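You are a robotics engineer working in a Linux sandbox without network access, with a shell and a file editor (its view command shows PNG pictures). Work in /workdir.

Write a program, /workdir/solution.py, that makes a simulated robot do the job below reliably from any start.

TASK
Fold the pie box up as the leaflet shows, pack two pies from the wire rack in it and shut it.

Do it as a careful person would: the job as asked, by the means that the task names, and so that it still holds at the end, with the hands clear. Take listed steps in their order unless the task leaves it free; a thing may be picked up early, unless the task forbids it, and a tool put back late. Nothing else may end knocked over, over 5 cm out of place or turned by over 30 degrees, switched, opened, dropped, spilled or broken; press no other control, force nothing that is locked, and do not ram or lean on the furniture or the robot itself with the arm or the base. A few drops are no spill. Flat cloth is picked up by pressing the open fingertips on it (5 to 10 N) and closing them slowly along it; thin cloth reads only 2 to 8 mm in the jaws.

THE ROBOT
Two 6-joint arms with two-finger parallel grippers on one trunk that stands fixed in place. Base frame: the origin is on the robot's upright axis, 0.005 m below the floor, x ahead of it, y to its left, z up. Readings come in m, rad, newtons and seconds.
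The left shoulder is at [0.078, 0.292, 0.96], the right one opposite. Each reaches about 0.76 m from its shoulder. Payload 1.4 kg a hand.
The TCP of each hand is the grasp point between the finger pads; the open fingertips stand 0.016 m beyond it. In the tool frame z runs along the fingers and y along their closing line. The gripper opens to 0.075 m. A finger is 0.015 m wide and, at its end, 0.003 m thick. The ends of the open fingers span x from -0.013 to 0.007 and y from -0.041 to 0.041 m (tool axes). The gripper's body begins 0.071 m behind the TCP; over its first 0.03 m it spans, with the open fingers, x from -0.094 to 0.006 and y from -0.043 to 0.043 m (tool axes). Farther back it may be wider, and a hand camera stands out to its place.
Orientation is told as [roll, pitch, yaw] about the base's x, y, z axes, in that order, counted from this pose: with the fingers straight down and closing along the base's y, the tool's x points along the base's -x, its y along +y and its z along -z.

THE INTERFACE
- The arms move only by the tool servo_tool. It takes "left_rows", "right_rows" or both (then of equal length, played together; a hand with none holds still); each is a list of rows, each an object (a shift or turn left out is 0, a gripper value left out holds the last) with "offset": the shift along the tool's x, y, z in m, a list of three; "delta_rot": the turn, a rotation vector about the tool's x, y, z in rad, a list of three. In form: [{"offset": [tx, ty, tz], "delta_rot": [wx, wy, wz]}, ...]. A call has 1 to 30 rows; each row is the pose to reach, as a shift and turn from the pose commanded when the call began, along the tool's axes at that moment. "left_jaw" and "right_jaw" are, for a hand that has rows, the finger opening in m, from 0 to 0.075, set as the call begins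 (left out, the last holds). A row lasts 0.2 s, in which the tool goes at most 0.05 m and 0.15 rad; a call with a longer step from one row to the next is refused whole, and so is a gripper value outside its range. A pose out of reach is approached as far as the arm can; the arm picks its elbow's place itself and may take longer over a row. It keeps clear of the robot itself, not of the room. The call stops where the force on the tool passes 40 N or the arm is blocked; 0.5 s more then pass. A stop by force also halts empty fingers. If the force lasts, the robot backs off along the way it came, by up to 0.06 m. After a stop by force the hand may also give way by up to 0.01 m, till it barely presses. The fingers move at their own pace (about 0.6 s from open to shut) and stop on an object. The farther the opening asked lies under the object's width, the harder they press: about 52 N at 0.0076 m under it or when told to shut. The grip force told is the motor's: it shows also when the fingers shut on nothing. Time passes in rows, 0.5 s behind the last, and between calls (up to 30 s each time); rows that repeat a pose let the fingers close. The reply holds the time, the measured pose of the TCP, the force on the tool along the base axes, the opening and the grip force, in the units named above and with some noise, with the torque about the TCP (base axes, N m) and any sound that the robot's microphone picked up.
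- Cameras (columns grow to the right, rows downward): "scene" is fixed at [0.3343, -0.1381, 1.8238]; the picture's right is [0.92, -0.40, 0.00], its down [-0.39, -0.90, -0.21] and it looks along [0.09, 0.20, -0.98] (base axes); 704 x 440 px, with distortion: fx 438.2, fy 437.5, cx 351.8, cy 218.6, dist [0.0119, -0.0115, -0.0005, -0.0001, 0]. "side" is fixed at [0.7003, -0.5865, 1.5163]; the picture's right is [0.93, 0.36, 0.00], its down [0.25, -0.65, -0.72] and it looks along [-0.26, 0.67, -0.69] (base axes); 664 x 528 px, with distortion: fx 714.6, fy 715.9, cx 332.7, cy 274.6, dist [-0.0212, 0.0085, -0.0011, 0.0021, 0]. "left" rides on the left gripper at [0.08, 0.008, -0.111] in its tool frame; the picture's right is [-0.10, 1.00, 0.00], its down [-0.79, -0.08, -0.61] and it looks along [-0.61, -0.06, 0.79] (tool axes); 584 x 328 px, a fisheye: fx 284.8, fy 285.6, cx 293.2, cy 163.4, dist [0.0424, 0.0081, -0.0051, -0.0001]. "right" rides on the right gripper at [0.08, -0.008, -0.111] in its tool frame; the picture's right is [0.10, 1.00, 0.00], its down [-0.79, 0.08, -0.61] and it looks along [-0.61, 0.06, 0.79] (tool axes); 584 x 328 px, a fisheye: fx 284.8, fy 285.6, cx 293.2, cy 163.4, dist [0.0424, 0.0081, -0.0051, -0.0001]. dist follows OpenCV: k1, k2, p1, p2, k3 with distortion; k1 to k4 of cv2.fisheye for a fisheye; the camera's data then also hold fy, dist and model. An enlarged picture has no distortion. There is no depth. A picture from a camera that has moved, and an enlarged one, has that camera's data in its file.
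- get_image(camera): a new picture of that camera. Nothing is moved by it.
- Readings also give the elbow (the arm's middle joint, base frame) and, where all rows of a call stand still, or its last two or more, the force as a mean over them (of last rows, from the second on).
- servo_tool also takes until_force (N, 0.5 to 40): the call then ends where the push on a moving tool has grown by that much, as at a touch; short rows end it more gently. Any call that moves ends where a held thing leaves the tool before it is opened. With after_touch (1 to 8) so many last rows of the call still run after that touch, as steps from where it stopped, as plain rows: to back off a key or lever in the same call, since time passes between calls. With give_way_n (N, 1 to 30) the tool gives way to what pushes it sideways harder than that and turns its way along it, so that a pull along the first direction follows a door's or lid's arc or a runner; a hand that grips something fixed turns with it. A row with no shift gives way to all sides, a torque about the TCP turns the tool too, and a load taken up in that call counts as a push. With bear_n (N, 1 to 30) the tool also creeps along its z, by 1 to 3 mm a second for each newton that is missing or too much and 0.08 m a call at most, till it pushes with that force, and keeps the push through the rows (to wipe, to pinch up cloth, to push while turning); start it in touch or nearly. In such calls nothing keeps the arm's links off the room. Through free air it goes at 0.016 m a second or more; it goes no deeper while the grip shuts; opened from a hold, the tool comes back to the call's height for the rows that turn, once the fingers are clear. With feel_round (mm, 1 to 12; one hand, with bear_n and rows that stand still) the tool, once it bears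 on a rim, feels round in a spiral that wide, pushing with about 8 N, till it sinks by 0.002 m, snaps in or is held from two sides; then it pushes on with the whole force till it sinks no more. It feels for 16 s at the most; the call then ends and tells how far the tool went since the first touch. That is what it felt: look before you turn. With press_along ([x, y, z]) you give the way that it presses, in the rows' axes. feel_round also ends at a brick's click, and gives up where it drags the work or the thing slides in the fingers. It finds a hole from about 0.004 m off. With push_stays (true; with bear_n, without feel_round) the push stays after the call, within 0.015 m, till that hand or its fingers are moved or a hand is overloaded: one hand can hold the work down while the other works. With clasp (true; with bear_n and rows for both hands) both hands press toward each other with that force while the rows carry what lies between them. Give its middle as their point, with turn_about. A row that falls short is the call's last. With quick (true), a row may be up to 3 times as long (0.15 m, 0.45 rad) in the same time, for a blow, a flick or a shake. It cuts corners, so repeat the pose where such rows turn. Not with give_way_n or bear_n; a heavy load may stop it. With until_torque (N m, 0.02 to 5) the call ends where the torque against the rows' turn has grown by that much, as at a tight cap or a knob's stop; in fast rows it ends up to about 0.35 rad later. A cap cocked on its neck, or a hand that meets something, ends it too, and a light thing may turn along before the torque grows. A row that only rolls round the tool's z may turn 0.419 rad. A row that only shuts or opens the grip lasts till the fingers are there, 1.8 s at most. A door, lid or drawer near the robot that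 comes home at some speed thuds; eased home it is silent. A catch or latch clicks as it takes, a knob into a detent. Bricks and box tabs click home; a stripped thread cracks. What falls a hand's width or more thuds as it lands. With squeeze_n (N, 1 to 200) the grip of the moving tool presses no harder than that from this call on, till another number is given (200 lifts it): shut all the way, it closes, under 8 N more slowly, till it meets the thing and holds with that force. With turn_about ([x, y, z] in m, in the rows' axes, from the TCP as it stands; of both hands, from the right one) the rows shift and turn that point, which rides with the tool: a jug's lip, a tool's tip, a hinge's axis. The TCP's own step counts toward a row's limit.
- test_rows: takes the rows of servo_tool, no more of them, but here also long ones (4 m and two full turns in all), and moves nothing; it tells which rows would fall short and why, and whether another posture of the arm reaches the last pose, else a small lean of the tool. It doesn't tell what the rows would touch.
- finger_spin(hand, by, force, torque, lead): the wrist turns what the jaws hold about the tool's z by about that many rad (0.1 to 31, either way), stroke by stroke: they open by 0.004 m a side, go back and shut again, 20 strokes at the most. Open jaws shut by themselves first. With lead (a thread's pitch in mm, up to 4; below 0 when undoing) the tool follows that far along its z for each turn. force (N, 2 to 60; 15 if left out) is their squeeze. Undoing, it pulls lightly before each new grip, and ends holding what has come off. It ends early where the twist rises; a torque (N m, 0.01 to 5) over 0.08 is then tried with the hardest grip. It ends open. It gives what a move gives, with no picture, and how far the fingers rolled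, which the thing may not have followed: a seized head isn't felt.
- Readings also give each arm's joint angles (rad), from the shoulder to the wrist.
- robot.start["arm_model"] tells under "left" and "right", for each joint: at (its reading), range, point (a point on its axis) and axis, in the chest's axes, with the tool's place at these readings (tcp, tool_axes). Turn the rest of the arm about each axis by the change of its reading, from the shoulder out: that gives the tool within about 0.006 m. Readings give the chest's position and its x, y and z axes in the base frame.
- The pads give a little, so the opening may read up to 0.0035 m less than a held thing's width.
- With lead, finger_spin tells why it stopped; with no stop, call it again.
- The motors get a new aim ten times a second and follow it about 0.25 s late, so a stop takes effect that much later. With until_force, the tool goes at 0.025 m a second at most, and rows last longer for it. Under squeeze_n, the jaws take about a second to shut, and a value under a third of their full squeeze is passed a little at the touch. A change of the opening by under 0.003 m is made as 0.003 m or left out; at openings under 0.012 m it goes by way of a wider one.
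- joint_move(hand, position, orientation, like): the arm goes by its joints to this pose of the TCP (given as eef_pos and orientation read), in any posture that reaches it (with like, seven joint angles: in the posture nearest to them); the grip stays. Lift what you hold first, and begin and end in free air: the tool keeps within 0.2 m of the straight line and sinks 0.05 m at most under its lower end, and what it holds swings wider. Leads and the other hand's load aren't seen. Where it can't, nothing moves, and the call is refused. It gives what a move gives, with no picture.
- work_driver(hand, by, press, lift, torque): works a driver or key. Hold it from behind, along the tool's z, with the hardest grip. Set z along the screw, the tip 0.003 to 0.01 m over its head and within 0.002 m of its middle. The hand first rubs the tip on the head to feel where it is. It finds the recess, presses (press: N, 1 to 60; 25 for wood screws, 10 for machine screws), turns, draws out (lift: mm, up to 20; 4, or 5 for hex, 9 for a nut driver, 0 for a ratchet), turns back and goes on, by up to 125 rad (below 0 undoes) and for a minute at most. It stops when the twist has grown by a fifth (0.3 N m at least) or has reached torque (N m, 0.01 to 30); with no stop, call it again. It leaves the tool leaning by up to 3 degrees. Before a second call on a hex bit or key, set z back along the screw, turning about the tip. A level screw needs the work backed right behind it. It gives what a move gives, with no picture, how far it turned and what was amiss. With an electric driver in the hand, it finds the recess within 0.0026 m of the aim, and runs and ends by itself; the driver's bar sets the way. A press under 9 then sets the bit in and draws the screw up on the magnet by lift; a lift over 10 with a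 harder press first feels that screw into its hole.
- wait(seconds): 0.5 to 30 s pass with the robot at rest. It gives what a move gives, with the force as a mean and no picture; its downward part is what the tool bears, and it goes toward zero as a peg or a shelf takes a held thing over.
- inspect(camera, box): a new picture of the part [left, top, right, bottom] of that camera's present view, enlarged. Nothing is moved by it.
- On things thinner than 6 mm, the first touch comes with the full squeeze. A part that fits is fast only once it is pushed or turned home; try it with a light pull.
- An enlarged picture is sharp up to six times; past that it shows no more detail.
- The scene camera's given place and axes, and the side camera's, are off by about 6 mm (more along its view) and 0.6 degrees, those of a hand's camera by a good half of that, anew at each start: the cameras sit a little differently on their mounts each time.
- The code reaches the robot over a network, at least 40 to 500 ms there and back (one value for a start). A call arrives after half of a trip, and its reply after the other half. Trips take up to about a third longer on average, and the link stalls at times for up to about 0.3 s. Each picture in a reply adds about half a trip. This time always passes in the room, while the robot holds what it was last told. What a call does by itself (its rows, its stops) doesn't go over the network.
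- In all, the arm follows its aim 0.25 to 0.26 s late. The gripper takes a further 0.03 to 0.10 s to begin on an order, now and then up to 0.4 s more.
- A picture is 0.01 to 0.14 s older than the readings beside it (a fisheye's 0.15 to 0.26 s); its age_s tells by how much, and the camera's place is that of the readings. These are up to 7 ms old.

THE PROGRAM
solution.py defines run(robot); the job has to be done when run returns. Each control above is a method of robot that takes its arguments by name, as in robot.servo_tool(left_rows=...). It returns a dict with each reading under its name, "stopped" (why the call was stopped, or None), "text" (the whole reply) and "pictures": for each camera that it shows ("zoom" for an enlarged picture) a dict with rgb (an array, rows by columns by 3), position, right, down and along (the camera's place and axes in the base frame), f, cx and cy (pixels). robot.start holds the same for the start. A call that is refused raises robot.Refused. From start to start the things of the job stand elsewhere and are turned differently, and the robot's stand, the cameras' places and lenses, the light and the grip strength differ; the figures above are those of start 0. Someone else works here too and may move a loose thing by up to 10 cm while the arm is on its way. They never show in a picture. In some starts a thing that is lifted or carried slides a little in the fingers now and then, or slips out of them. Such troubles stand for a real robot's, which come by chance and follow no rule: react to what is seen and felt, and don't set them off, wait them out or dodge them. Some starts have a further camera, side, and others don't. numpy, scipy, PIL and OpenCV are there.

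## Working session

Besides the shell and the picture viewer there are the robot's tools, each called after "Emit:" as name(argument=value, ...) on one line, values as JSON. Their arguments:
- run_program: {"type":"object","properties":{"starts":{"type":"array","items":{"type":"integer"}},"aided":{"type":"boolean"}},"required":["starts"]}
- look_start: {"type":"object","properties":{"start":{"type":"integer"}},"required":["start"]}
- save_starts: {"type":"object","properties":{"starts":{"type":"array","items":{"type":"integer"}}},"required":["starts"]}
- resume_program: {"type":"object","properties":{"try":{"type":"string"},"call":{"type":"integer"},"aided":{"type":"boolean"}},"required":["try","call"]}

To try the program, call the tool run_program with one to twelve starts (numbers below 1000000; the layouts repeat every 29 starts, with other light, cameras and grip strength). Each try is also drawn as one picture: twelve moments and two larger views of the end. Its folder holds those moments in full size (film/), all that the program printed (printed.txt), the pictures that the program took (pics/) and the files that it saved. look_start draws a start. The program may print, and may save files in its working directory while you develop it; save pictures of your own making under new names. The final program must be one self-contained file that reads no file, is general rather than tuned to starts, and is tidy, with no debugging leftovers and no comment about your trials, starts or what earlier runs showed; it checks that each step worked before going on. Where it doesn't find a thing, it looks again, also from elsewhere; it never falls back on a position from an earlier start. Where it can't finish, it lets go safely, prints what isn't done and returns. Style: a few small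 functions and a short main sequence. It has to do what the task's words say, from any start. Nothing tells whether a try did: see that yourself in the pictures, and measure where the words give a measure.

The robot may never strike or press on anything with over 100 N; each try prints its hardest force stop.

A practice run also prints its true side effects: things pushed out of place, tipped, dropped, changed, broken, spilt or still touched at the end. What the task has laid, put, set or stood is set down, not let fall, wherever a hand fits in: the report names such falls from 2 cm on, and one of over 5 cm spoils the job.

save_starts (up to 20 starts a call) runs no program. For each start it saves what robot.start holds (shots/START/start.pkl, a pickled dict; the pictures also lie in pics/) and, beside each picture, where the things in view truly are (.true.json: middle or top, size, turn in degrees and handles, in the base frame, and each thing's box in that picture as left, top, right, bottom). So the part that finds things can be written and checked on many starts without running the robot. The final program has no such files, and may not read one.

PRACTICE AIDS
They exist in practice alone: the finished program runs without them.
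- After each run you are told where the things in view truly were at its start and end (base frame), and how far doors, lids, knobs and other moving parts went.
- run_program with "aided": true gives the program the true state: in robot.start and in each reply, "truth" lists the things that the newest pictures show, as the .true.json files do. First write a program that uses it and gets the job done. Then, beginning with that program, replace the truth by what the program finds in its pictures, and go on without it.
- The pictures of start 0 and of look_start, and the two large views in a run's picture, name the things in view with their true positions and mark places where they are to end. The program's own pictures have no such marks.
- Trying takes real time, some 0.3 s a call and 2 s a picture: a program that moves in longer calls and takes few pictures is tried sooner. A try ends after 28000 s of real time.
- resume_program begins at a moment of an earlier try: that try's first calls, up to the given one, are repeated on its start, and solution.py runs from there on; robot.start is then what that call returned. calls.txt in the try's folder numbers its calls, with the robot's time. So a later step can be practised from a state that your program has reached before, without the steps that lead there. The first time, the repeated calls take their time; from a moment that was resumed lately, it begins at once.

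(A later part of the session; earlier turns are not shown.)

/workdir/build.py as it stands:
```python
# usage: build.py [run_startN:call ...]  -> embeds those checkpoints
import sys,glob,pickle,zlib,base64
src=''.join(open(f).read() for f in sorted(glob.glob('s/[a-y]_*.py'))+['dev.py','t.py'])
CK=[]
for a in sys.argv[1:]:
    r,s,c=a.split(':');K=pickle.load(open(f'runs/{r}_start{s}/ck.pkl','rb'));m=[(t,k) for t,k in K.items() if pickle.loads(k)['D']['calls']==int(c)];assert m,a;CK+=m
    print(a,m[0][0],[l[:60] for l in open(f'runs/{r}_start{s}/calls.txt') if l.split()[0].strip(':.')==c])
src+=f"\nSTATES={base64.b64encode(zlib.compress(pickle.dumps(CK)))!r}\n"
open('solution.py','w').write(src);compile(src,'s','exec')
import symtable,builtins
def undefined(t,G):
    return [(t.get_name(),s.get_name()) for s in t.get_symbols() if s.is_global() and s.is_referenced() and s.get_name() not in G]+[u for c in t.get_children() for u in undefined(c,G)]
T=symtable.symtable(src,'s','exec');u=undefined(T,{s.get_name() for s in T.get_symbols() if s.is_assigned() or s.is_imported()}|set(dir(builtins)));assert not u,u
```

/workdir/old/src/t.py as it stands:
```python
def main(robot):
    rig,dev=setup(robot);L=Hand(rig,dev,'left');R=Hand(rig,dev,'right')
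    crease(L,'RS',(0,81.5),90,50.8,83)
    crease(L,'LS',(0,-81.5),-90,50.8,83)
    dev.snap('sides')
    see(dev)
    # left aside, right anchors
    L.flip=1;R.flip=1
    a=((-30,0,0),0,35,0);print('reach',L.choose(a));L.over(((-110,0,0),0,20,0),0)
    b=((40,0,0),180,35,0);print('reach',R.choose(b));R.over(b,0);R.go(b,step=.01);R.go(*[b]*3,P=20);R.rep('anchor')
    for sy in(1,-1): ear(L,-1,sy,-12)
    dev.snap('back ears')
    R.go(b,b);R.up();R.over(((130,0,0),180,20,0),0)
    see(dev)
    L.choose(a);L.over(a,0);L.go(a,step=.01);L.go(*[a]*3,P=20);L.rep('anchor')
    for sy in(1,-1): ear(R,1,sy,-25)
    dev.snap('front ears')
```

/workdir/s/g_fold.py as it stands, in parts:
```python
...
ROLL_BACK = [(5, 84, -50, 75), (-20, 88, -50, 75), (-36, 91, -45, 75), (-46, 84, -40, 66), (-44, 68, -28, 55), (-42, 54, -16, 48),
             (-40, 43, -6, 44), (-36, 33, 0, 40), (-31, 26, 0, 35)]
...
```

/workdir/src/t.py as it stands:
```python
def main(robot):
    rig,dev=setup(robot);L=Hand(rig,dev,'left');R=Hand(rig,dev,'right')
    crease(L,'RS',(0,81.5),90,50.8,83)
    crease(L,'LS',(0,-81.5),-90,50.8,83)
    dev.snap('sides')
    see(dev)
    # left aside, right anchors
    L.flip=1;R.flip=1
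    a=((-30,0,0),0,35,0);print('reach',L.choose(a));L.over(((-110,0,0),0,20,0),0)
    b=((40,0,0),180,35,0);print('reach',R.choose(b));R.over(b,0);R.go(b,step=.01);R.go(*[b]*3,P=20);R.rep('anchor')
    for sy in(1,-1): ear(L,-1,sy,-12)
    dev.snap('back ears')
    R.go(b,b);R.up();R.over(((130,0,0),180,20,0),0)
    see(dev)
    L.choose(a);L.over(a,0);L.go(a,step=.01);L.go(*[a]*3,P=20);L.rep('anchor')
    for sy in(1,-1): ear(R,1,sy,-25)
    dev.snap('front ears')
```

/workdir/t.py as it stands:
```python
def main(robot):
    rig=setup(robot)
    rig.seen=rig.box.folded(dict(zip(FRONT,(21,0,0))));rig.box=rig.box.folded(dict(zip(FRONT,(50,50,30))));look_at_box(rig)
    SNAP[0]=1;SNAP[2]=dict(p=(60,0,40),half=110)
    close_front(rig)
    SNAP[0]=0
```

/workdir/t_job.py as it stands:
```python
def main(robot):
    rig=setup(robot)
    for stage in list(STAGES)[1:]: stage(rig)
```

```bash
cd /workdir; cut -c1-130 runs/081_start24/log.txt; cut -c1-330 dry.out
```

```text
resume c611 [-1 0 0] 0/0 |LS87 RS86 LF89 LB92 RB92 FW52 WT57 RF89 IW47
look 0.60 err(0 0 0 WT57>74 IW47>29) c617 [-1 0 0] 0/0 |
== square_side ('left side',) ck618
way -1.5 None
plan 0.01 [l, 0.01, left side, -20, -15, -1]
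led c625 [1 0 0] -0/0 |LS91 |e[-1 -1 0] w2 P[0 0 0]
look 0.59 err(0 0 0 WT57>74 IW47>28) c633 [1 -1 0] -0/0 |LS88
== roll_front () ck634
way 1.0 None
plan 2.50 [r, 0.1, 10, -1, l, 0.84, -45, 0, -90, 18, 30]
force c642 [0 0 0] -0/0 | |e[1 1 1] w74 P[-1 0 0]
force c644 [0 0 0] -0/0 | |e[1 2 1] w74 P[0 0 0]
force c646 [0 0 0] -0/0 |FW61 |e[3 3 -2] w74 P[-1 0 0]
force c648 [0 0 0] -0/0 |FW75 |e[5 2 -2] w66 P[-2 0 -1]
force c650 [0 0 0] -0/0 |FW81 |e[1 1 0] w54 P[-1 0 0]
force c652 [0 0 0] 0/0 | |e[1 0 1] w48 P[-2 0 -1]
force c654 [0 0 0] 0/0 |FW86 WT61 |e[-1 1 3] w44 P[-2 0 -1]
force c656 [0 0 0] 0/0 |FW88 WT64 RF92 IW54 |e[-3 1 6] w40 P[-1 0 -2]
force c659 [0 0 0] 0/0 |RS88 WT77 RF89 IW65 |e[-1 1 -4] w35 P[-1 0 -3]
force c663 [0 0 0] 0/0 |FW86 WT69 IW66 |e[-8 -2 -3] w52 P[4 -1 4]
force c665 [1 0 0] 0/0 |IW75 |e[-6 -2 -3] w46 P[5 -1 5]
pinch c668 [2 0 0] 0/0 |FW90 WT73 IW107 |e[0 -2 -4] w8 P[1 0 1]
NOTE c670 ['heard: click, click']
stroked c670 [2 0 0] 0/0 |WT80 IW100 |e[3 -4 -9] w9 P[1 0 -17]
look 0.54 err(-1 0 0 WT80>67) c679 [2 0 0] 0/0 |
== press_tabs () ck680
way -1.5 None
plan 0.01 [l, 0.01, -90, 0, -1]
tab c688 [1 0 0] -0/0 |WT89 IW91 |e[0 -1 -3] w0 P[0 0 -20]
tab c693 [0 0 0] -0/0 | |e[-1 -2 -5] w0 P[0 0 -20]
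look 0.55 err(0 0 0) c700 [0 0 0] -0/0 |
END [('215 244 26', 0), ('215 333 26', 0)] LS89 RS89 LF90 LB92 RB92 FW89 WT89 BW-0 LID0 FL0 LW0 RW0 RF90 IW90
0 t108 br40: foldLFE0.7,[385,190,-73] foldRFE1.3,[385,190,-73] foldRFE0.0,[385,190,-73] foldLBE-0.8,[385,190,-73] foldRBE-0.6,[385,190,-73] tip_FW-1.4,[385,190,-73] pres-1.5,[385,190,-73] creaLW1.5,[385,150,-85] creaLW1.2,[385,150,-85] creaRW-1.4,[385,150,-85] creaRW-1.2,[385,150,-85] tip_BW2.1,[360,150,-73] foldLW1.0,[385,110,-
1 t73 br-5: creaLW1.5,[385,150,-85] creaLW1.1,[385,150,-85] creaRW-1.4,[385,150,-85] creaRW-1.2,[385,150,-85] tip_BW1.0,[385,190,-85] foldLW1.4,[385,150,-85] foldRW0.8,[385,150,-85] foldRW1.4,[385,110,-73] foldRW1.4,[410,110,-61] fold1.5,[385,150,-85] pack0.2,[385,150,-85] pack-1.1,[385,150,-85] shut-0.2,[385,150,-85]
2 t162 br55: creaRS0.3,[385,190,-85] creaRS-1.2,[385,190,-85] creaRS-1.2,[385,190,-85] creaRS-1.4,[385,190,-85] foldLFE-0.2,[385,190,-85] foldRFE2.1,[360,190,-73] foldRFE0.5,[360,190,-73] foldLBE-0.3,[360,190,-73] foldRBE-0.5,[360,190,-73] tip_FW-1.5,[360,190,-73] creaLW1.2,[385,190,-85] creaLW0.6,[385,190,-85] creaRW-1.4,[385,1
3 t218 br-0: creaLS0.2,[435,190,-85] creaRS-1.4,[435,190,-85] creaRS-1.3,[435,190,-85] creaRS-1.3,[435,190,-85] creaRS-1.3,[435,190,-85] creaRS-1.4,[435,190,-85] foldLFE-0.6,[435,190,-85] foldRFE2.7,[435,270,-85] foldLBE-1.0,[435,270,-85] foldRBE-0.7,[435,270,-85] tip_FW-1.5,[435,270,-85] pres-1.5,[435,270,-85] creaLW-0.6,[435,2
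4 t125 br-2: creaLS0.1,[385,190,-85] creaRS-1.4,[385,190,-85] creaRS-1.2,[385,190,-85] creaRS-1.2,[385,190,-85] creaRS-1.2,[385,190,-85] creaRS-1.4,[385,190,-85] foldLFE-0.3,[385,190,-85] foldRFE2.0,[360,190,-85] foldRFE0.4,[360,190,-85] foldLBE-0.8,[360,190,-85] foldRBE-0.5,[360,190,-85] tip_FW-1.4,[360,190,-85] pres-1.5,[360,1
5 t89 br44: foldRFE1.7,[385,110,-85] foldRFE0.5,[385,110,-85] foldLBE-0.8,[385,110,-85] foldRBE-0.5,[385,110,-85] tip_FW-1.5,[385,110,-85] foldRW1.4,[385,110,-73] foldRW1.3,[385,110,-61] fold1.5,[385,150,-85] pull-0.2,[385,150,-85]{2.47[r,2.47,,[84.,-50.,2.5],0,75,-18,20]} pack-0.5,[385,150,-85] pack1.0,[,385,190,-109] retu-1.5,
6 t96 br33: creaLS0.2,[385,150,-70.35]{0.06[l,0.06,,[0,0,0],0,90,0,0]} creaLS-0.9,[385,150,-70.35] creaLS-1.0,[385,150,-70.35] creaLS-1.1,[385,150,-70.35] creaLS-1.4,[385,150,-70.35] creaRS-1.4,[385,150,-70.35] creaRS-1.2,[385,150,-70.35] creaRS-1.2,[385,150,-70.35] creaRS-1.2,[385,150,-70.35] creaRS-1.4,[385,150,-70.35] foldLFE
7 t116 br41: creaLS0.1,[385,150,-85] creaRS-1.4,[385,150,-85] creaRS-1.2,[385,150,-85] creaRS-1.2,[385,150,-85] creaRS-1.2,[385,150,-85] creaRS-1.4,[385,150,-85] foldLFE-0.4,[385,150,-85] foldRFE0.3,[385,150,-85] foldRFE0.1,[385,150,-85] foldLBE-1.0,[385,150,-85] foldRBE-0.6,[385,150,-85] tip_FW0.4,[385,150,-85] tip_BW1.9,[360,1
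8 t68 br8: creaLS0.2,[385,150,-85] creaRS-1.4,[385,150,-85] creaRS-1.2,[385,150,-85] creaRS-1.2,[385,150,-85] creaRS-1.2,[385,150,-85] creaRS-1.4,[385,150,-85] foldLFE-0.4,[385,150,-85] foldRFE0.3,[385,150,-85] foldRFE0.1,[385,150,-85] foldLBE-1.0,[385,150,-85] foldRBE-0.6,[385,150,-85] tip_FW-1.5,[385,150,-85] pres-1.5,[385,150
9 t89 br-4: creaLS1.2,[385,150,-99.22]{0.05[l,0.05,,[0,0,0],0,0,0,0]} creaLS1.6,[385,270,-99.22]{0.05[l,0.05,,[0,0,0],0,15,0,0]} creaLS-0.6,[385,270,-99.22] creaLS-0.9,[385,270,-99.22] creaLS-1.3,[385,270,-99.22] creaRS-1.4,[385,270,-99.22] creaRS-1.2,[385,270,-99.22] creaRS-1.2,[385,270,-99.22] creaRS-1.2,[385,270,-99.22] creaR
10 t81 br45: creaLW0.9,[410,110,-73] creaLW0.1,[410,110,-73] creaRW-1.1,[410,110,-73] creaRW-0.4,[410,110,-73] tip_BW1.7,[410,110,-73] foldRW0.8,[385,110,-61] fold1.7,[410,150,-85] pack0.2,[410,150,-85] pack-0.9,[410,150,-85] shut0.9,[410,150,-85]
11 t91 br-3: foldRFE1.7,[385,110,-85] foldRFE0.2,[385,110,-85] foldLBE-1.0,[385,110,-85] foldRBE-0.6,[385,110,-85] tip_FW-1.3,[385,110,-85] pres-1.5,[385,110,-85] creaLW-0.2,[385,110,-85] creaLW1.1,[410,150,-85] creaRW-1.4,[410,150,-85] creaRW-1.2,[410,150,-85] tip_BW-0.5,[410,150,-85] foldRW1.4,[385,110,-73] foldRW0.8,[385,70,-
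12 t68 br2: creaLW1.0,[385,150,-97] creaRW-1.4,[385,150,-97] creaRW-1.3,[385,150,-97] tip_BW-1.1,[385,150,-97] foldLW1.0,[385,110,-85] foldRW0.6,[385,110,-85] foldRW1.5,[385,110,-73] foldRW0.7,[385,70,-61] fold1.5,[385,150,-85] pack0.1,[385,150,-85] pack-1.0,[385,150,-85] shut-0.2,[385,150,-85]
13 t96 br40: creaLS0.1,[385,110,-85] creaRS-1.4,[385,110,-85] creaRS-1.2,[385,110,-85] creaRS-1.2,[385,110,-85] creaRS-1.2,[385,110,-85] creaRS-1.4,[385,110,-85] foldLFE-1.0,[385,110,-85] foldRFE0.2,[385,110,-85] foldRFE0.1,[385,110,-85] foldLBE-1.0,[385,110,-85] foldRBE-0.6,[385,110,-85] tip_FW-0.9,[385,110,-85] pres-1.5,[385,1
14 t57 br14: creaLS0.1,[385,150,-85] creaRS-1.4,[385,150,-85] creaRS-1.2,[385,150,-85] creaRS-1.2,[385,150,-85] creaRS-1.2,[385,150,-85] creaRS-1.4,[385,150,-85] foldLFE-0.4,[385,150,-85] foldRFE0.3,[385,150,-85] foldRFE0.1,[385,150,-85] foldLBE-1.0,[385,150,-85] foldRBE-0.6,[385,150,-85] tip_FW-1.4,[385,150,-85] pres-1.5,[385,1
15 t90 br-9: creaLS0.3,[410,190,-97] creaRS-1.4,[410,190,-97] creaRS-1.3,[410,190,-97] creaRS-1.3,[410,190,-97] creaRS-1.3,[410,190,-97] creaRS-1.4,[410,190,-97] foldLFE-0.3,[410,190,-97] foldRFE2.0,[410,150,-85] foldRFE0.1,[410,150,-85] foldLBE-1.0,[410,150,-85] foldRBE-0.7,[410,150,-85] tip_FW-0.4,[410,150,-85] pres-1.5,[410,1
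16 t110 br47: creaRS0.3,[410,150,-85] creaRS-1.2,[410,150,-85] creaRS-1.2,[410,150,-85] creaRS-1.4,[410,150,-85] foldLFE-0.8,[410,150,-85] foldRFE0.4,[410,150,-85] foldRFE0.5,[410,150,-85] foldLBE-0.9,[410,150,-85] foldRBE-0.5,[410,150,-85] tip_FW-1.5,[410,150,-85] tip_BW0.9,[385,150,-97] foldLW1.3,[410,150,-73] foldRW0.6,[410,1
17 t103 br7: creaLW1.5,[385,110,-85] creaRW-1.0,[385,110,-85] creaRW1.0,[385,110,-85] tip_BW1.3,[385,110,-85] foldRW1.7,[385,110,-73] foldRW1.0,[385,110,-61] fold1.5,[385,150,-85] pack0.2,[385,150,-85] pack-0.6,[385,150,-85] shut-0.1,[385,150,-85]
18 t139 br40: foldRFE1.4,[385,70,-73] foldRFE-0.3,[385,70,-73] foldLBE-0.6,[385,70,-73] foldRBE-0.6,[385,70,-73] tip_FW-1.3,[385,70,-73] pres-1.4,[385,70,-73] creaLW0.9,[385,70,-85] creaLW-0.1,[385,70,-85] creaRW-0.5,[385,70,-85] creaRW0.9,[385,70,-85] tip_BW2.0,[335,150,-73] foldLW1.4,[410,150,-73] foldRW1.8,[360,110,-73] foldR
19 t121 br35: creaLS1.2,[360,190,-80.07]{0.05[l,0.05,,[0,0,0],0,-45,0,0]} creaLS1.0,[385,230,-80.07]{0.05[l,0.05,,[0,0,0],0,-15,0,0]} creaLS-0.7,[385,230,-80.07] creaLS-0.8,[385,230,-80.07] creaLS-1.4,[385,230,-80.07] creaRS-1.4,[385,230,-80.07] creaRS-1.2,[385,230,-80.07] creaRS-1.2,[385,230,-80.07] creaRS-1.2,[385,230,-80.07] 
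20 t107 br8: foldRFE1.9,[360,190,-85] foldRFE0.4,[360,190,-85] foldLBE-0.8,[360,190,-85] foldRBE-0.5,[360,190,-85] tip_FW-0.9,[360,190,-85] pres-1.5,[360,190,-85] creaLW1.0,[385,190,-85] creaLW0.5,[385,190,-85] creaRW-1.4,[385,190,-85] creaRW-1.2,[385,190,-85] tip_BW0.1,[385,190,-85] foldLW1.1,[385,110,-85] foldRW0.7,[385,110,-8
21 t134 br39: creaLS0.1,[385,150,-85] creaRS-1.4,[385,150,-85] creaRS-1.2,[385,150,-85] creaRS-1.2,[385,150,-85] creaRS-1.2,[385,150,-85] creaRS-1.4,[385,150,-85] foldLFE-0.4,[385,150,-85] foldRFE0.3,[385,150,-85] foldRFE0.1,[385,150,-85] foldLBE-1.0,[385,150,-85] foldRBE-0.6,[385,150,-85] tip_FW-1.5,[385,150,-85] pres-1.5,[385,
22 t90 br3: foldRFE1.9,[410,150,-85] foldRFE0.0,[410,150,-85] foldLBE-1.0,[410,150,-85] foldRBE-0.7,[410,150,-85] tip_FW0.3,[385,190,-85] pres-1.5,[385,190,-85] creaLW0.1,[385,190,-85] creaLW1.2,[410,150,-85] creaRW-1.4,[410,150,-85] creaRW-1.2,[410,150,-85] tip_BW0.8,[410,150,-85] foldRW1.7,[385,150,-73] foldRW0.1,[385,150,-73]
23 t84 br-12: foldLFE0.9,[410,150,-97] foldRFE0.5,[410,150,-97] foldRFE0.2,[410,150,-97] foldLBE-1.0,[410,150,-97] foldRBE-0.6,[410,150,-97] tip_FW0.0,[435,190,-85] creaLW0.5,[410,150,-97] creaLW1.6,[435,150,-97] creaRW-1.4,[435,150,-97] creaRW-1.2,[435,150,-97] tip_BW1.0,[410,150,-97] foldLW0.8,[410,110,-85] foldRW0.6,[410,110,
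24 t203 br53: foldRFE1.8,[385,150,-85] foldRFE0.8,[385,150,-85] foldLBE-0.6,[385,150,-85] foldRBE-0.2,[385,150,-85] tip_FW-0.9,[385,150,-85] tip_BW2.0,[360,190,-61] foldLW1.4,[385,150,-85] foldRW1.1,[385,150,-85] foldRW1.6,[410,150,-73] foldRW0.5,[435,110,-61] fold1.3,[385,150,-73] pull0.9,[385,230,-85]{0.62[l,0.62,,[-84.,50.,2.
25 t93 br56: foldLFE1.1,[385,150,-85] foldRFE0.3,[385,150,-85] foldRFE1.1,[385,150,-85] foldLBE-0.6,[385,150,-85] foldRBE-0.0,[385,150,-85] tip_FW-1.4,[385,150,-85] tip_BW2.1,[435,110,-85] foldLW-0.7,[435,110,-85] foldRW1.5,[435,110,-85] foldRW1.2,[435,110,-73] foldRW0.7,[435,110,-61] fold1.3,[385,150,-73] pull-0.8,[385,150,-73]
26 t164 br44: creaLS0.6,[372.5,130,-66.91]{0.05[l,0.05,,[0,0,0],0,-30,0,0]} creaLS-1.0,[372.5,130,-66.91] creaLS-1.0,[372.5,130,-66.91] creaLS-1.4,[372.5,130,-66.91] creaRS-1.4,[372.5,130,-66.91] creaRS-1.2,[372.5,130,-66.91] creaRS-1.2,[372.5,130,-66.91] creaRS-1.2,[372.5,130,-66.91] creaRS-1.4,[372.5,130,-66.91] foldLFE-1.1,[3
27 t94 br57: foldLBE0.8,[385,190,-85] foldRBE-0.0,[385,190,-85] tip_FW-1.5,[385,190,-85] tip_BW0.9,[360,190,-85] foldLW1.3,[410,190,-73] foldRW0.8,[410,190,-73] foldRW1.4,[385,190,-61] foldRW0.6,[435,150,-49] fold1.4,[385,190,-85] pull-0.9,[385,190,-85]{2.45[l,2.45,,[0.,-50.,2.5],0,90,-32,0]} pack-0.4,[385,190,-85] pack0.4,[385,
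28 t78 br-13: creaLW1.2,[410,150,-85] creaRW-1.4,[410,150,-85] creaRW-1.2,[410,150,-85] tip_BW0.9,[410,150,-85] foldLW0.3,[410,150,-85] foldLW-1.0,[410,150,-85] foldRW1.7,[410,150,-73] foldRW0.2,[410,150,-73] foldRW1.2,[385,110,-61] fold1.6,[385,150,-85] pull-1.3,[385,150,-85]{0.70[r,0.7,,[-84.,0.,2.5],0,-90,18,0]} pack0.3,[385,
```

```bash
cd /workdir && grep -oE "^[0-9]+ |[a-zA-Z_]+!\S+|FAIL\S+|[a-zA-Z_]+[3-9]\.[0-9]|\{[3-9]\S+" dry.out | tr '\n' ' '
cp t_job.py t.py && python3 build.py && cp -r s old/s_082
```

```text
0  1  2  3  4  5  6  7  8  9  10  11  12  13  14  15  16  17  18  19  20  21  22  23  24  25  26  27  28  
```

Emit:
run_program(starts=[118,121,132,139,140,141,142,120,122,125,119,136], aided=true)

```text
start 118: the program ran to its end; ended at 2209 s after 1073 calls; force stops 0; side effects: none; picture: runs/082_start118/film.png
truly, at the start (base frame, m): pie box middle [0.491, 0.314, 0.739], turned 47.0 degrees; pie middle [0.712, 0.156, 0.766], turned -70.0 degrees; pie box inside top [0.489, 0.315, 0.741], turned 47.0 degrees; pie middle [0.746, 0.075, 0.767], turned -63.0 degrees; pie box lid flap middle [0.295, 0.499, 0.739], turned to 0.0 degrees (shut 90.0, open 0.0); pie box left lid wing middle [0.288, 0.372, 0.739], turned to 0.0 degrees (shut 90.0, open 0.0); pie box lid middle [0.356, 0.44, 0.739], turned to 0.0 degrees (shut 90.0, open 0.0); pie box right lid wing middle [0.42, 0.513, 0.739], turned to 0.0 degrees (shut 90.0, open 0.0); pie box left front ear middle [0.487, 0.171, 0.739], turned to -0.0 degrees (shut 90.0, open 0.0); pie box left side middle [0.417, 0.236, 0.739], turned to 0.0 degrees (shut 90.0, open 0.0); teal t-shirt middle [-0.065, 0.637, 0.761], its own corners (two of the hem, then the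 upper outer ends) [[-0.1, 0.553, 0.739], [-0.011, 0.577, 0.753], [0.039, 0.633, 0.748], [-0.168, 0.667, 0.739]], the middle of its top edge [0.023, 0.706, 0.752], 24% lying open; pie box left back ear middle [0.349, 0.301, 0.739], turned to 0.0 degrees (shut 90.0, open 0.0); pie box back wall middle [0.422, 0.379, 0.739], turned to -0.0 degrees (shut 90.0, open 0.0); pie box right back ear middle [0.495, 0.457, 0.739], turned to 0.0 degrees (shut 90.0, open 0.0); pie box front wall middle [0.56, 0.249, 0.739], turned to -0.0 degrees (shut 90.0, open 0.0); pie box wall top middle [0.581, 0.23, 0.739], turned to -0.0 degrees (shut 90.0, open 0.0)
truly, at the end (base frame, m): pie box middle [0.438, 0.146, 0.739], turned 29.0 degrees; pie middle [0.463, 0.168, 0.754], turned -151.0 degrees; pie box inside top [0.438, 0.147, 0.741], turned 29.0 degrees; pie middle [0.403, 0.136, 0.754], turned -151.0 degrees; teal t-shirt middle [-0.065, 0.637, 0.761], its own corners (two of the hem, then the upper outer ends) [[-0.1, 0.553, 0.739], [-0.011, 0.577, 0.753], [0.039, 0.633, 0.748], [-0.168, 0.667, 0.739]], the middle of its top edge [0.023, 0.706, 0.752], 24% lying open; pie box back wall middle [0.405, 0.207, 0.765], turned to 87.7 degrees (shut 90.0, open 0.0); pie box left back ear middle [0.36, 0.178, 0.765], turned to 89.6 degrees (shut 90.0, open 0.0); pie box right back ear middle [0.454, 0.229, 0.765], turned to 89.6 degrees (shut 90.0, open 0.0)
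truly, parts that move: pie box lid flap turns from 90 (shut) to 0 (open) degrees: 0 at the start, -3.4 to 109.2 on the way, 84.6 at the end; pie box left lid wing turns from 90 (shut) to 0 (open) degrees: 0 at the start, 0 to 152.8 on the way, 90.5 at the end; pie box lid turns from 90 (shut) to 0 (open) degrees: 0 at the start, -2 to 95.1 on the way, 95.1 at the end; pie box right lid wing turns from 90 (shut) to 0 (open) degrees: 0 at the start, -0.1 to 155.2 on the way, 89.7 at the end; pie box left front ear turns from 90 (shut) to 0 (open) degrees: -0 at the start, -27.9 to 159.9 on the way, 89.6 at the end; pie box left side turns from 90 (shut) to 0 (open) degrees: 0 at the start, 0 to 146.6 on the way, 89.7 at the end; pie box left back ear turns from 90 (shut) to 0 (open) degrees: 0 at the start, -27.9 to 159.5 on the way, 89.6 at the end; pie box back wall turns from 90 (shut) to 0 (open) degrees: -0 at the start, -1 to 90.5 on the way, 87.7 at the end

start 121: the program ran to its end; ended at 2776 s after 1180 calls; force stops 0; side effects: none; picture: runs/082_start121/film.png
truly, at the start (base frame, m): pie box middle [0.43, 0.155, 0.739], turned 32.0 degrees; pie middle [0.702, -0.115, 0.767], turned 11.0 degrees; pie box inside top [0.43, 0.156, 0.741], turned 32.0 degrees; pie middle [0.614, -0.125, 0.766], turned 4.0 degrees; pie box back wall middle [0.38, 0.235, 0.739], turned to -0.0 degrees (shut 90.0, open 0.0); pie box left back ear middle [0.29, 0.178, 0.739], turned to 0.0 degrees (shut 90.0, open 0.0); pie box lid middle [0.333, 0.311, 0.739], turned to 0.0 degrees (shut 90.0, open 0.0); pie box left lid wing middle [0.25, 0.263, 0.739], turned to 0.0 degrees (shut 90.0, open 0.0); pie box left side middle [0.339, 0.098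, 0.739], turned to 0.0 degrees (shut 90.0, open 0.0); pie box right back ear middle [0.471, 0.291, 0.739], turned to 0.0 degrees (shut 90.0, open 0.0); pie box right lid wing middle [0.413, 0.365, 0.739], turned to 0.0 degrees (shut 90.0, open 0.0); pie box lid flap middle [0.288, 0.383, 0.739], turned to 0.0 degrees (shut 90.0, open 0.0); pie box right side middle [0.521, 0.211, 0.739], turned to -0.0 degrees (shut 90.0, open 0.0); pie box left front ear middle [0.39, 0.017, 0.739], turned to -0.0 degrees (shut 90.0, open 0.0); pie box front wall middle [0.481, 0.074, 0.739], turned to -0.0 degrees (shut 90.0, open 0.0); pie box wall top middle [0.496, 0.05, 0.739], turned to -0.0 degrees (shut 90.0, open 0.0)
truly, at the end (base frame, m): pie box middle [0.387, 0.14, 0.739], turned 5.0 degrees; pie middle [0.42, 0.145, 0.755], turned 4.0 degrees; pie box inside top [0.387, 0.142, 0.741], turned 5.0 degrees; pie middle [0.353, 0.142, 0.755], turned 5.0 degrees; teal t-shirt middle [0.057, 0.653, 0.761], its own corners (two of the hem, then the upper outer ends) [[0.006, 0.577, 0.74], [0.098, 0.583, 0.753], [0.158, 0.627, 0.749], [-0.038, 0.702, 0.739]], the middle of its top edge [0.157, 0.703, 0.752], 24% lying open; pie box left back ear middle [0.329, 0.201, 0.765], turned to 89.6 degrees (shut 90.0, open 0.0); pie box back wall middle [0.381, 0.21, 0.765], turned to 87.7 degrees (shut 90.0, open 0.0); pie box right back ear middle [0.434, 0.211, 0.765], turned to 89.5 degrees (shut 90.0, open 0.0); pie box left lid wing middle [0.31, 0.139, 0.768], turned to 90.1 degrees (shut 90.0, open 0.0); pie box left side middle [0.306, 0.133, 0.765], turned to 89.8 degrees (shut 90.0, open 0.0); pie box lid middle [0.387, 0.147, 0.787], turned to 95.2 degrees (shut 90.0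, open 0.0)
truly, parts that move: pie box back wall turns from 90 (shut) to 0 (open) degrees: -0 at the start, -2.4 to 90.5 on the way, 87.7 at the end; pie box left back ear turns from 90 (shut) to 0 (open) degrees: 0 at the start, -35.9 to 160.2 on the way, 89.6 at the end; pie box lid turns from 90 (shut) to 0 (open) degrees: 0 at the start, -3.4 to 95.2 on the way, 95.2 at the end; pie box left lid wing turns from 90 (shut) to 0 (open) degrees: 0 at the start, 0 to 152.3 on the way, 90.1 at the end; pie box left side turns from 90 (shut) to 0 (open) degrees: 0 at the start, 0 to 148.7 on the way, 89.8 at the end; pie box right back ear turns from 90 (shut) to 0 (open) degrees: 0 at the start, -45.7 to 159.3 on the way, 89.5 at the end; pie box right lid wing turns from 90 (shut) to 0 (open) degrees: 0 at the start, 0 to 155.2 on the way, 88.9 at the end; pie box lid flap turns from 90 (shut) to 0 (open) degrees: 0 at the start, -14.2 to 106.5 on the way, 84.5 at the end

start 132: the program ran to its end; ended at 2478 s after 1080 calls; force stops 0; side effects: none; picture: runs/082_start132/film.png
truly, at the start (base frame, m): pie box middle [0.488, 0.158, 0.724], turned 37.0 degrees; pie middle [0.744, 0.079, 0.75], turned 80.0 degrees; pie box inside top [0.487, 0.159, 0.725], turned 37.0 degrees; pie middle [0.722, -0.006, 0.75], turned 73.0 degrees; pie box left back ear middle [0.346, 0.169, 0.724], turned to 0.0 degrees (shut 90.0, open 0.0); pie box left lid wing middle [0.299, 0.25, 0.724], turned to 0.0 degrees (shut 90.0, open 0.0); pie box left front ear middle [0.46, 0.018, 0.724], turned to -0.0 degrees (shut 90.0, open 0.0); pie box back wall middle [0.431, 0.234, 0.724], turned to -0.0 degrees (shut 90.0, open 0.0); pie box lid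 middle [0.377, 0.305, 0.724], turned to -0.0 degrees (shut 90.0, open 0.0); pie box left side middle [0.403, 0.094, 0.724], turned to 0.0 degrees (shut 90.0, open 0.0); pie box lid flap middle [0.326, 0.373, 0.724], turned to 0.0 degrees (shut 90.0, open 0.0); pie box right lid wing middle [0.452, 0.366, 0.724], turned to 0.0 degrees (shut 90.0, open 0.0); pie box right back ear middle [0.517, 0.298, 0.724], turned to 0.0 degrees (shut 90.0, open 0.0); pie box front wall middle [0.545, 0.082, 0.724], turned to -0.0 degrees (shut 90.0, open 0.0); pie box wall top middle [0.563, 0.059, 0.724], turned to -0.0 degrees (shut 90.0, open 0.0); pie box right side middle [0.574, 0.223, 0.724], turned to -0.0 degrees (shut 90.0, open 0.0)
truly, at the end (base frame, m): pie box middle [0.382, 0.144, 0.724], turned 5.0 degrees; pie middle [0.414, 0.158, 0.739], turned 5.0 degrees; pie box inside top [0.382, 0.146, 0.725], turned 5.0 degrees; pie middle [0.348, 0.152, 0.739], turned 6.0 degrees; teal t-shirt middle [0.035, 0.649, 0.745], its own corners (two of the hem, then the upper outer ends) [[-0.012, 0.571, 0.724], [0.079, 0.582, 0.737], [0.136, 0.63, 0.733], [-0.063, 0.693, 0.723]], the middle of its top edge [0.132, 0.705, 0.736], 24% lying open; pie box left back ear middle [0.324, 0.205, 0.749], turned to 89.5 degrees (shut 90.0, open 0.0); pie box back wall middle [0.376, 0.214, 0.749], turned to 87.7 degrees (shut 90.0, open 0.0); pie box right back ear middle [0.429, 0.215, 0.749], turned to 89.5 degrees (shut 90.0, open 0.0); pie box left lid wing middle [0.305, 0.142, 0.752], turned to 89.6 degrees (shut 90.0, open 0.0)
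truly, parts that move: pie box left back ear turns from 90 (shut) to 0 (open) degrees: 0 at the start, -34.9 to 159.8 on the way, 89.5 at the end; pie box left lid wing turns from 90 (shut) to 0 (open) degrees: 0 at the start, 0 to 151.4 on the way, 89.6 at the end; pie box left front ear turns from 90 (shut) to 0 (open) degrees: -0 at the start, -34.9 to 159.3 on the way, 89.6 at the end; pie box back wall turns from 90 (shut) to 0 (open) degrees: -0 at the start, -4.2 to 90.5 on the way, 87.7 at the end; pie box lid turns from 90 (shut) to 0 (open) degrees: -0 at the start, -2.1 to 95.2 on the way, 95.2 at the end; pie box left side turns from 90 (shut) to 0 (open) degrees: 0 at the start, 0 to 148.3 on the way, 90 at the end; pie box lid flap turns from 90 (shut) to 0 (open) degrees: 0 at the start, -13.7 to 101.4 on the way, 84.4 at the end; pie box right lid wing turns from 90 (shut) to 0 (open) degrees: 0 at the start, 0 to 153.7 on the way, 89.2 at the end

start 139: the program ran to its end; ended at 2642 s after 1086 calls; force stops 0; side effects: none; picture: runs/082_start139/film.png
truly, at the start (base frame, m): pie box middle [0.484, 0.187, 0.74], turned 13.0 degrees; pie middle [0.434, -0.122, 0.766], turned -51.0 degrees; pie box inside top [0.484, 0.189, 0.741], turned 13.0 degrees; pie middle [0.493, -0.188, 0.767], turned -44.0 degrees; wire rack middle [0.464, -0.155, 0.746], turned -138.0 degrees; pie box left lid wing middle [0.348, 0.348, 0.74], turned to 0.0 degrees (shut 90.0, open 0.0); pie box lid flap middle [0.423, 0.449, 0.74], turned to 0.0 degrees (shut 90.0, open 0.0); pie box left front ear middle [0.402, 0.07, 0.74], turned to -0.0 degrees (shut 90.0, open 0.0); napkin middle [0.442, -0.398, 0.759], its own corners [[0.386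, -0.412, 0.741], [0.44, -0.489, 0.744], [0.492, -0.46, 0.742], [0.46, -0.271, 0.741]], 28% lying open; pie box inner wall middle [0.519, 0.039, 0.74], turned to -0.0 degrees (shut 90.0, open 0.0); pie box lid middle [0.442, 0.367, 0.74], turned to -0.0 degrees (shut 90.0, open 0.0); pie box wall top middle [0.512, 0.067, 0.74], turned to -0.0 degrees (shut 90.0, open 0.0); pie box left back ear middle [0.359, 0.255, 0.74], turned to 0.0 degrees (shut 90.0, open 0.0); pie box front wall middle [0.506, 0.095, 0.74], turned to -0.0 degrees (shut 90.0, open 0.0); pie box back wall middle [0.463, 0.279, 0.74], turned to -0.0 degrees (shut 90.0, open 0.0); pie box left side middle [0.38, 0.163, 0.74], turned to 0.0 degrees (shut 90.0, open 0.0)
truly, at the end (base frame, m): pie box middle [0.435, 0.063, 0.74], turned 5.0 degrees; pie middle [0.466, 0.071, 0.755], turned 5.0 degrees; pie box inside top [0.435, 0.065, 0.741], turned 5.0 degrees; pie middle [0.401, 0.066, 0.755], turned 4.0 degrees; napkin middle [0.442, -0.398, 0.759], its own corners [[0.386, -0.412, 0.741], [0.44, -0.489, 0.744], [0.492, -0.46, 0.742], [0.46, -0.271, 0.741]], 28% lying open; wooden saucer middle [0.499, -0.727, 0.748], turned -101.0 degrees; wire rack middle [0.464, -0.156, 0.746], turned -138.0 degrees
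truly, parts that move: pie box left lid wing turns from 90 (shut) to 0 (open) degrees: 0 at the start, 0 to 152.3 on the way, 90 at the end; pie box lid flap turns from 90 (shut) to 0 (open) degrees: 0 at the start, -16 to 105.3 on the way, 84.5 at the end; pie box left front ear turns from 90 (shut) to 0 (open) degrees: -0 at the start, -26.6 to 160.7 on the way, 89.6 at the end; pie box inner wall turns from 90 (shut) to 0 (open) degrees: -0 at the start, -0 to 111.3 on the way, 89 at the end; pie box lid turns from 90 (shut) to 0 (open) degrees: -0 at the start, -2.4 to 95.2 on the way, 95.2 at the end; pie box wall top turns from 90 (shut) to 0 (open) degrees: -0 at the start, -0.1 to 97.8 on the way, 90.2 at the end; pie box left back ear turns from 90 (shut) to 0 (open) degrees: 0 at the start, -26.5 to 159.9 on the way, 89.6 at the end; pie box front wall turns from 90 (shut) to 0 (open) degrees: -0 at the start, -0.9 to 90.6 on the way, 89.4 at the end

start 140: the program ran to its end; ended at 2588 s after 1105 calls; force stops 0; side effects: none; picture: runs/082_start140/film.png
truly, at the start (base frame, m): pie box middle [0.451, 0.182, 0.737], turned 50.0 degrees; pie middle [0.612, -0.008, 0.764], turned -171.0 degrees; pie box inside top [0.45, 0.183, 0.739], turned 50.0 degrees; pie middle [0.7, -0.001, 0.764], turned -178.0 degrees; pie box back wall middle [0.378, 0.243, 0.737], turned to -0.0 degrees (shut 90.0, open 0.0); pie box lid middle [0.31, 0.3, 0.737], turned to -0.0 degrees (shut 90.0, open 0.0); pie box left back ear middle [0.31, 0.16, 0.737], turned to 0.0 degrees (shut 90.0, open 0.0); pie box left lid wing middle [0.246, 0.229, 0.737], turned to 0.0 degrees (shut 90.0, open 0.0); pie box lid flap middle [0.245, 0.355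, 0.737], turned to 0.0 degrees (shut 90.0, open 0.0); pie box left side middle [0.382, 0.1, 0.737], turned to 0.0 degrees (shut 90.0, open 0.0); pie box right lid wing middle [0.369, 0.376, 0.737], turned to 0.0 degrees (shut 90.0, open 0.0); pie box right back ear middle [0.448, 0.324, 0.737], turned to 0.0 degrees (shut 90.0, open 0.0); pie box right side middle [0.52, 0.264, 0.737], turned to -0.0 degrees (shut 90.0, open 0.0); pie box front wall middle [0.523, 0.121, 0.737], turned to -0.0 degrees (shut 90.0, open 0.0); pie box left front ear middle [0.455, 0.039, 0.737], turned to -0.0 degrees (shut 90.0, open 0.0); pie box wall top middle [0.545, 0.102, 0.737], turned to -0.0 degrees (shut 90.0, open 0.0)
truly, at the end (base frame, m): pie box middle [0.472, 0.107, 0.737], turned 27.0 degrees; pie middle [0.497, 0.131, 0.753], turned -151.0 degrees; pie box inside top [0.471, 0.109, 0.739], turned 27.0 degrees; pie middle [0.44, 0.098, 0.753], turned -153.0 degrees; box leaflet middle [0.53, 0.516, 0.869], turned -39.0 degrees; teal t-shirt middle [-0.036, 0.632, 0.759], its own corners (two of the hem, then the upper outer ends) [[-0.074, 0.55, 0.738], [0.015, 0.57, 0.751], [0.067, 0.624, 0.747], [-0.138, 0.665, 0.737]], the middle of its top edge [0.054, 0.698, 0.75], 24% lying open
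truly, parts that move: pie box back wall turns from 90 (shut) to 0 (open) degrees: -0 at the start, -1.8 to 90.5 on the way, 87.7 at the end; pie box lid turns from 90 (shut) to 0 (open) degrees: -0 at the start, -2.8 to 95.3 on the way, 95.2 at the end; pie box left back ear turns from 90 (shut) to 0 (open) degrees: 0 at the start, -34.8 to 159.5 on the way, 89.5 at the end; pie box left lid wing turns from 90 (shut) to 0 (open) degrees: 0 at the start, 0 to 152.9 on the way, 90.3 at the end; pie box lid flap turns from 90 (shut) to 0 (open) degrees: 0 at the start, -9.7 to 103.3 on the way, 84.4 at the end; pie box left side turns from 90 (shut) to 0 (open) degrees: 0 at the start, 0 to 148.4 on the way, 89.8 at the end; pie box right lid wing turns from 90 (shut) to 0 (open) degrees: 0 at the start, 0 to 153.6 on the way, 89.2 at the end; pie box right back ear turns from 90 (shut) to 0 (open) degrees: 0 at the start, -36.1 to 159.7 on the way, 89.5 at the end

start 141: the program ran to its end; ended at 2523 s after 1144 calls; force stops 0; side effects: none; picture: runs/082_start141/film.png
truly, at the start (base frame, m): pie box middle [0.538, 0.225, 0.738], turned 81.0 degrees; pie middle [0.637, -0.029, 0.765], turned 39.0 degrees; pie box inside top [0.537, 0.225, 0.74], turned 81.0 degrees; pie middle [0.702, 0.03, 0.766], turned 46.0 degrees; pie box left lid wing middle [0.338, 0.16, 0.738], turned to 0.0 degrees (shut 90.0, open 0.0); pie box lid flap middle [0.273, 0.268, 0.738], turned to 0.0 degrees (shut 90.0, open 0.0); pie box lid middle [0.357, 0.254, 0.738], turned to -0.0 degrees (shut 90.0, open 0.0); pie box left back ear middle [0.428, 0.134, 0.738], turned to 0.0 degrees (shut 90.0, open 0.0); pie box back wall middle [0.445, 0.24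, 0.738], turned to -0.0 degrees (shut 90.0, open 0.0); pie box right lid wing middle [0.369, 0.349, 0.738], turned to 0.0 degrees (shut 90.0, open 0.0); pie box left side middle [0.521, 0.119, 0.738], turned to -0.0 degrees (shut 90.0, open 0.0); pie box right back ear middle [0.463, 0.345, 0.738], turned to 0.0 degrees (shut 90.0, open 0.0); pie box right side middle [0.556, 0.33, 0.738], turned to -0.0 degrees (shut 90.0, open 0.0); pie box left front ear middle [0.615, 0.104, 0.738], turned to -0.0 degrees (shut 90.0, open 0.0); pie box front wall middle [0.632, 0.209, 0.738], turned to -0.0 degrees (shut 90.0, open 0.0)
truly, at the end (base frame, m): pie box middle [0.4, 0.145, 0.738], turned 5.0 degrees; pie middle [0.432, 0.155, 0.754], turned 5.0 degrees; pie box inside top [0.4, 0.147, 0.74], turned 5.0 degrees; pie middle [0.367, 0.146, 0.754], turned -175.0 degrees; teal t-shirt middle [-0.093, 0.611, 0.76], its own corners (two of the hem, then the upper outer ends) [[-0.126, 0.526, 0.739], [-0.038, 0.551, 0.752], [0.011, 0.607, 0.748], [-0.196, 0.638, 0.738]], the middle of its top edge [-0.005, 0.681, 0.751], 24% lying open; pie box left back ear middle [0.342, 0.206, 0.764], turned to 89.5 degrees (shut 90.0, open 0.0); pie box back wall middle [0.394, 0.215, 0.764], turned to 87.7 degrees (shut 90.0, open 0.0); pie box right back ear middle [0.447, 0.215, 0.764], turned to 89.5 degrees (shut 90.0, open 0.0); pie box left lid wing middle [0.323, 0.144, 0.767], turned to 91.2 degrees (shut 90.0, open 0.0); pie box left side middle [0.319, 0.138, 0.764], turned to 89.8 degrees (shut 90.0, open 0.0); pie box lid middle [0.399, 0.152, 0.786], turned to 95.2 degrees (shut 90.0, open 0.0)
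truly, parts that move: pie box left lid wing turns from 90 (shut) to 0 (open) degrees: 0 at the start, 0 to 153.9 on the way, 91.2 at the end; pie box lid flap turns from 90 (shut) to 0 (open) degrees: 0 at the start, -17.4 to 111.4 on the way, 84.5 at the end; pie box lid turns from 90 (shut) to 0 (open) degrees: -0 at the start, -3 to 95.2 on the way, 95.2 at the end; pie box left back ear turns from 90 (shut) to 0 (open) degrees: 0 at the start, -41 to 159.6 on the way, 89.5 at the end; pie box back wall turns from 90 (shut) to 0 (open) degrees: -0 at the start, -1.9 to 90.5 on the way, 87.7 at the end; pie box right lid wing turns from 90 (shut) to 0 (open) degrees: 0 at the start, 0 to 154.9 on the way, 90.3 at the end; pie box left side turns from 90 (shut) to 0 (open) degrees: -0 at the start, -0 to 149.8 on the way, 89.8 at the end; pie box right back ear turns from 90 (shut) to 0 (open) degrees: 0 at the start, -44.9 to 159.8 on the way, 89.5 at the end

start 142: the program ran to its end; ended at 2169 s after 1035 calls; force stops 0; side effects: bx rack tipped; bx rack on the floor; bx pie1 on the floor; bx pie2 on the floor; bx rack was pushed out of place; bx rack was dropped, not set down; picture: runs/082_start142/film.png
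truly, at the start (base frame, m): pie box middle [0.339, 0.125, 0.723], turned 23.0 degrees; pie middle [0.609, -0.05, 0.749], turned 25.0 degrees; pie box inside top [0.338, 0.127, 0.724], turned 23.0 degrees; pie middle [0.526, -0.082, 0.749], turned 18.0 degrees; pie box back wall middle [0.302, 0.212, 0.723], turned to -0.0 degrees (shut 90.0, open 0.0); pie box right side middle [0.438, 0.167, 0.723], turned to -0.0 degrees (shut 90.0, open 0.0); pie box right back ear middle [0.4, 0.254, 0.723], turned to 0.0 degrees (shut 90.0, open 0.0); pie box front wall middle [0.376, 0.038, 0.723], turned to -0.0 degrees (shut 90.0, open 0.0); pie box right front ear middle [0.475, 0.08, 0.723], turned to -0.0 degrees (shut 90.0, open 0.0); pie box left side middle [0.24, 0.083, 0.723], turned to 0.0 degrees (shut 90.0, open 0.0); pie box lid middle [0.267, 0.295, 0.723], turned to 0.0 degrees (shut 90.0, open 0.0); pie box left back ear middle [0.204, 0.17, 0.723], turned to 0.0 degrees (shut 90.0, open 0.0); pie box right lid wing middle [0.354, 0.335, 0.723], turned to 0.0 degrees (shut 90.0, open 0.0); pie box wall top middle [0.387, 0.012, 0.723], turned to -0.0 degrees (shut 90.0, open 0.0); pie box inner wall middle [0.399, -0.015, 0.723], turned to -0.0 degrees (shut 90.0, open 0.0); pie box left front ear middle [0.278, -0.004, 0.723], turned to -0.0 degrees (shut 90.0, open 0.0)
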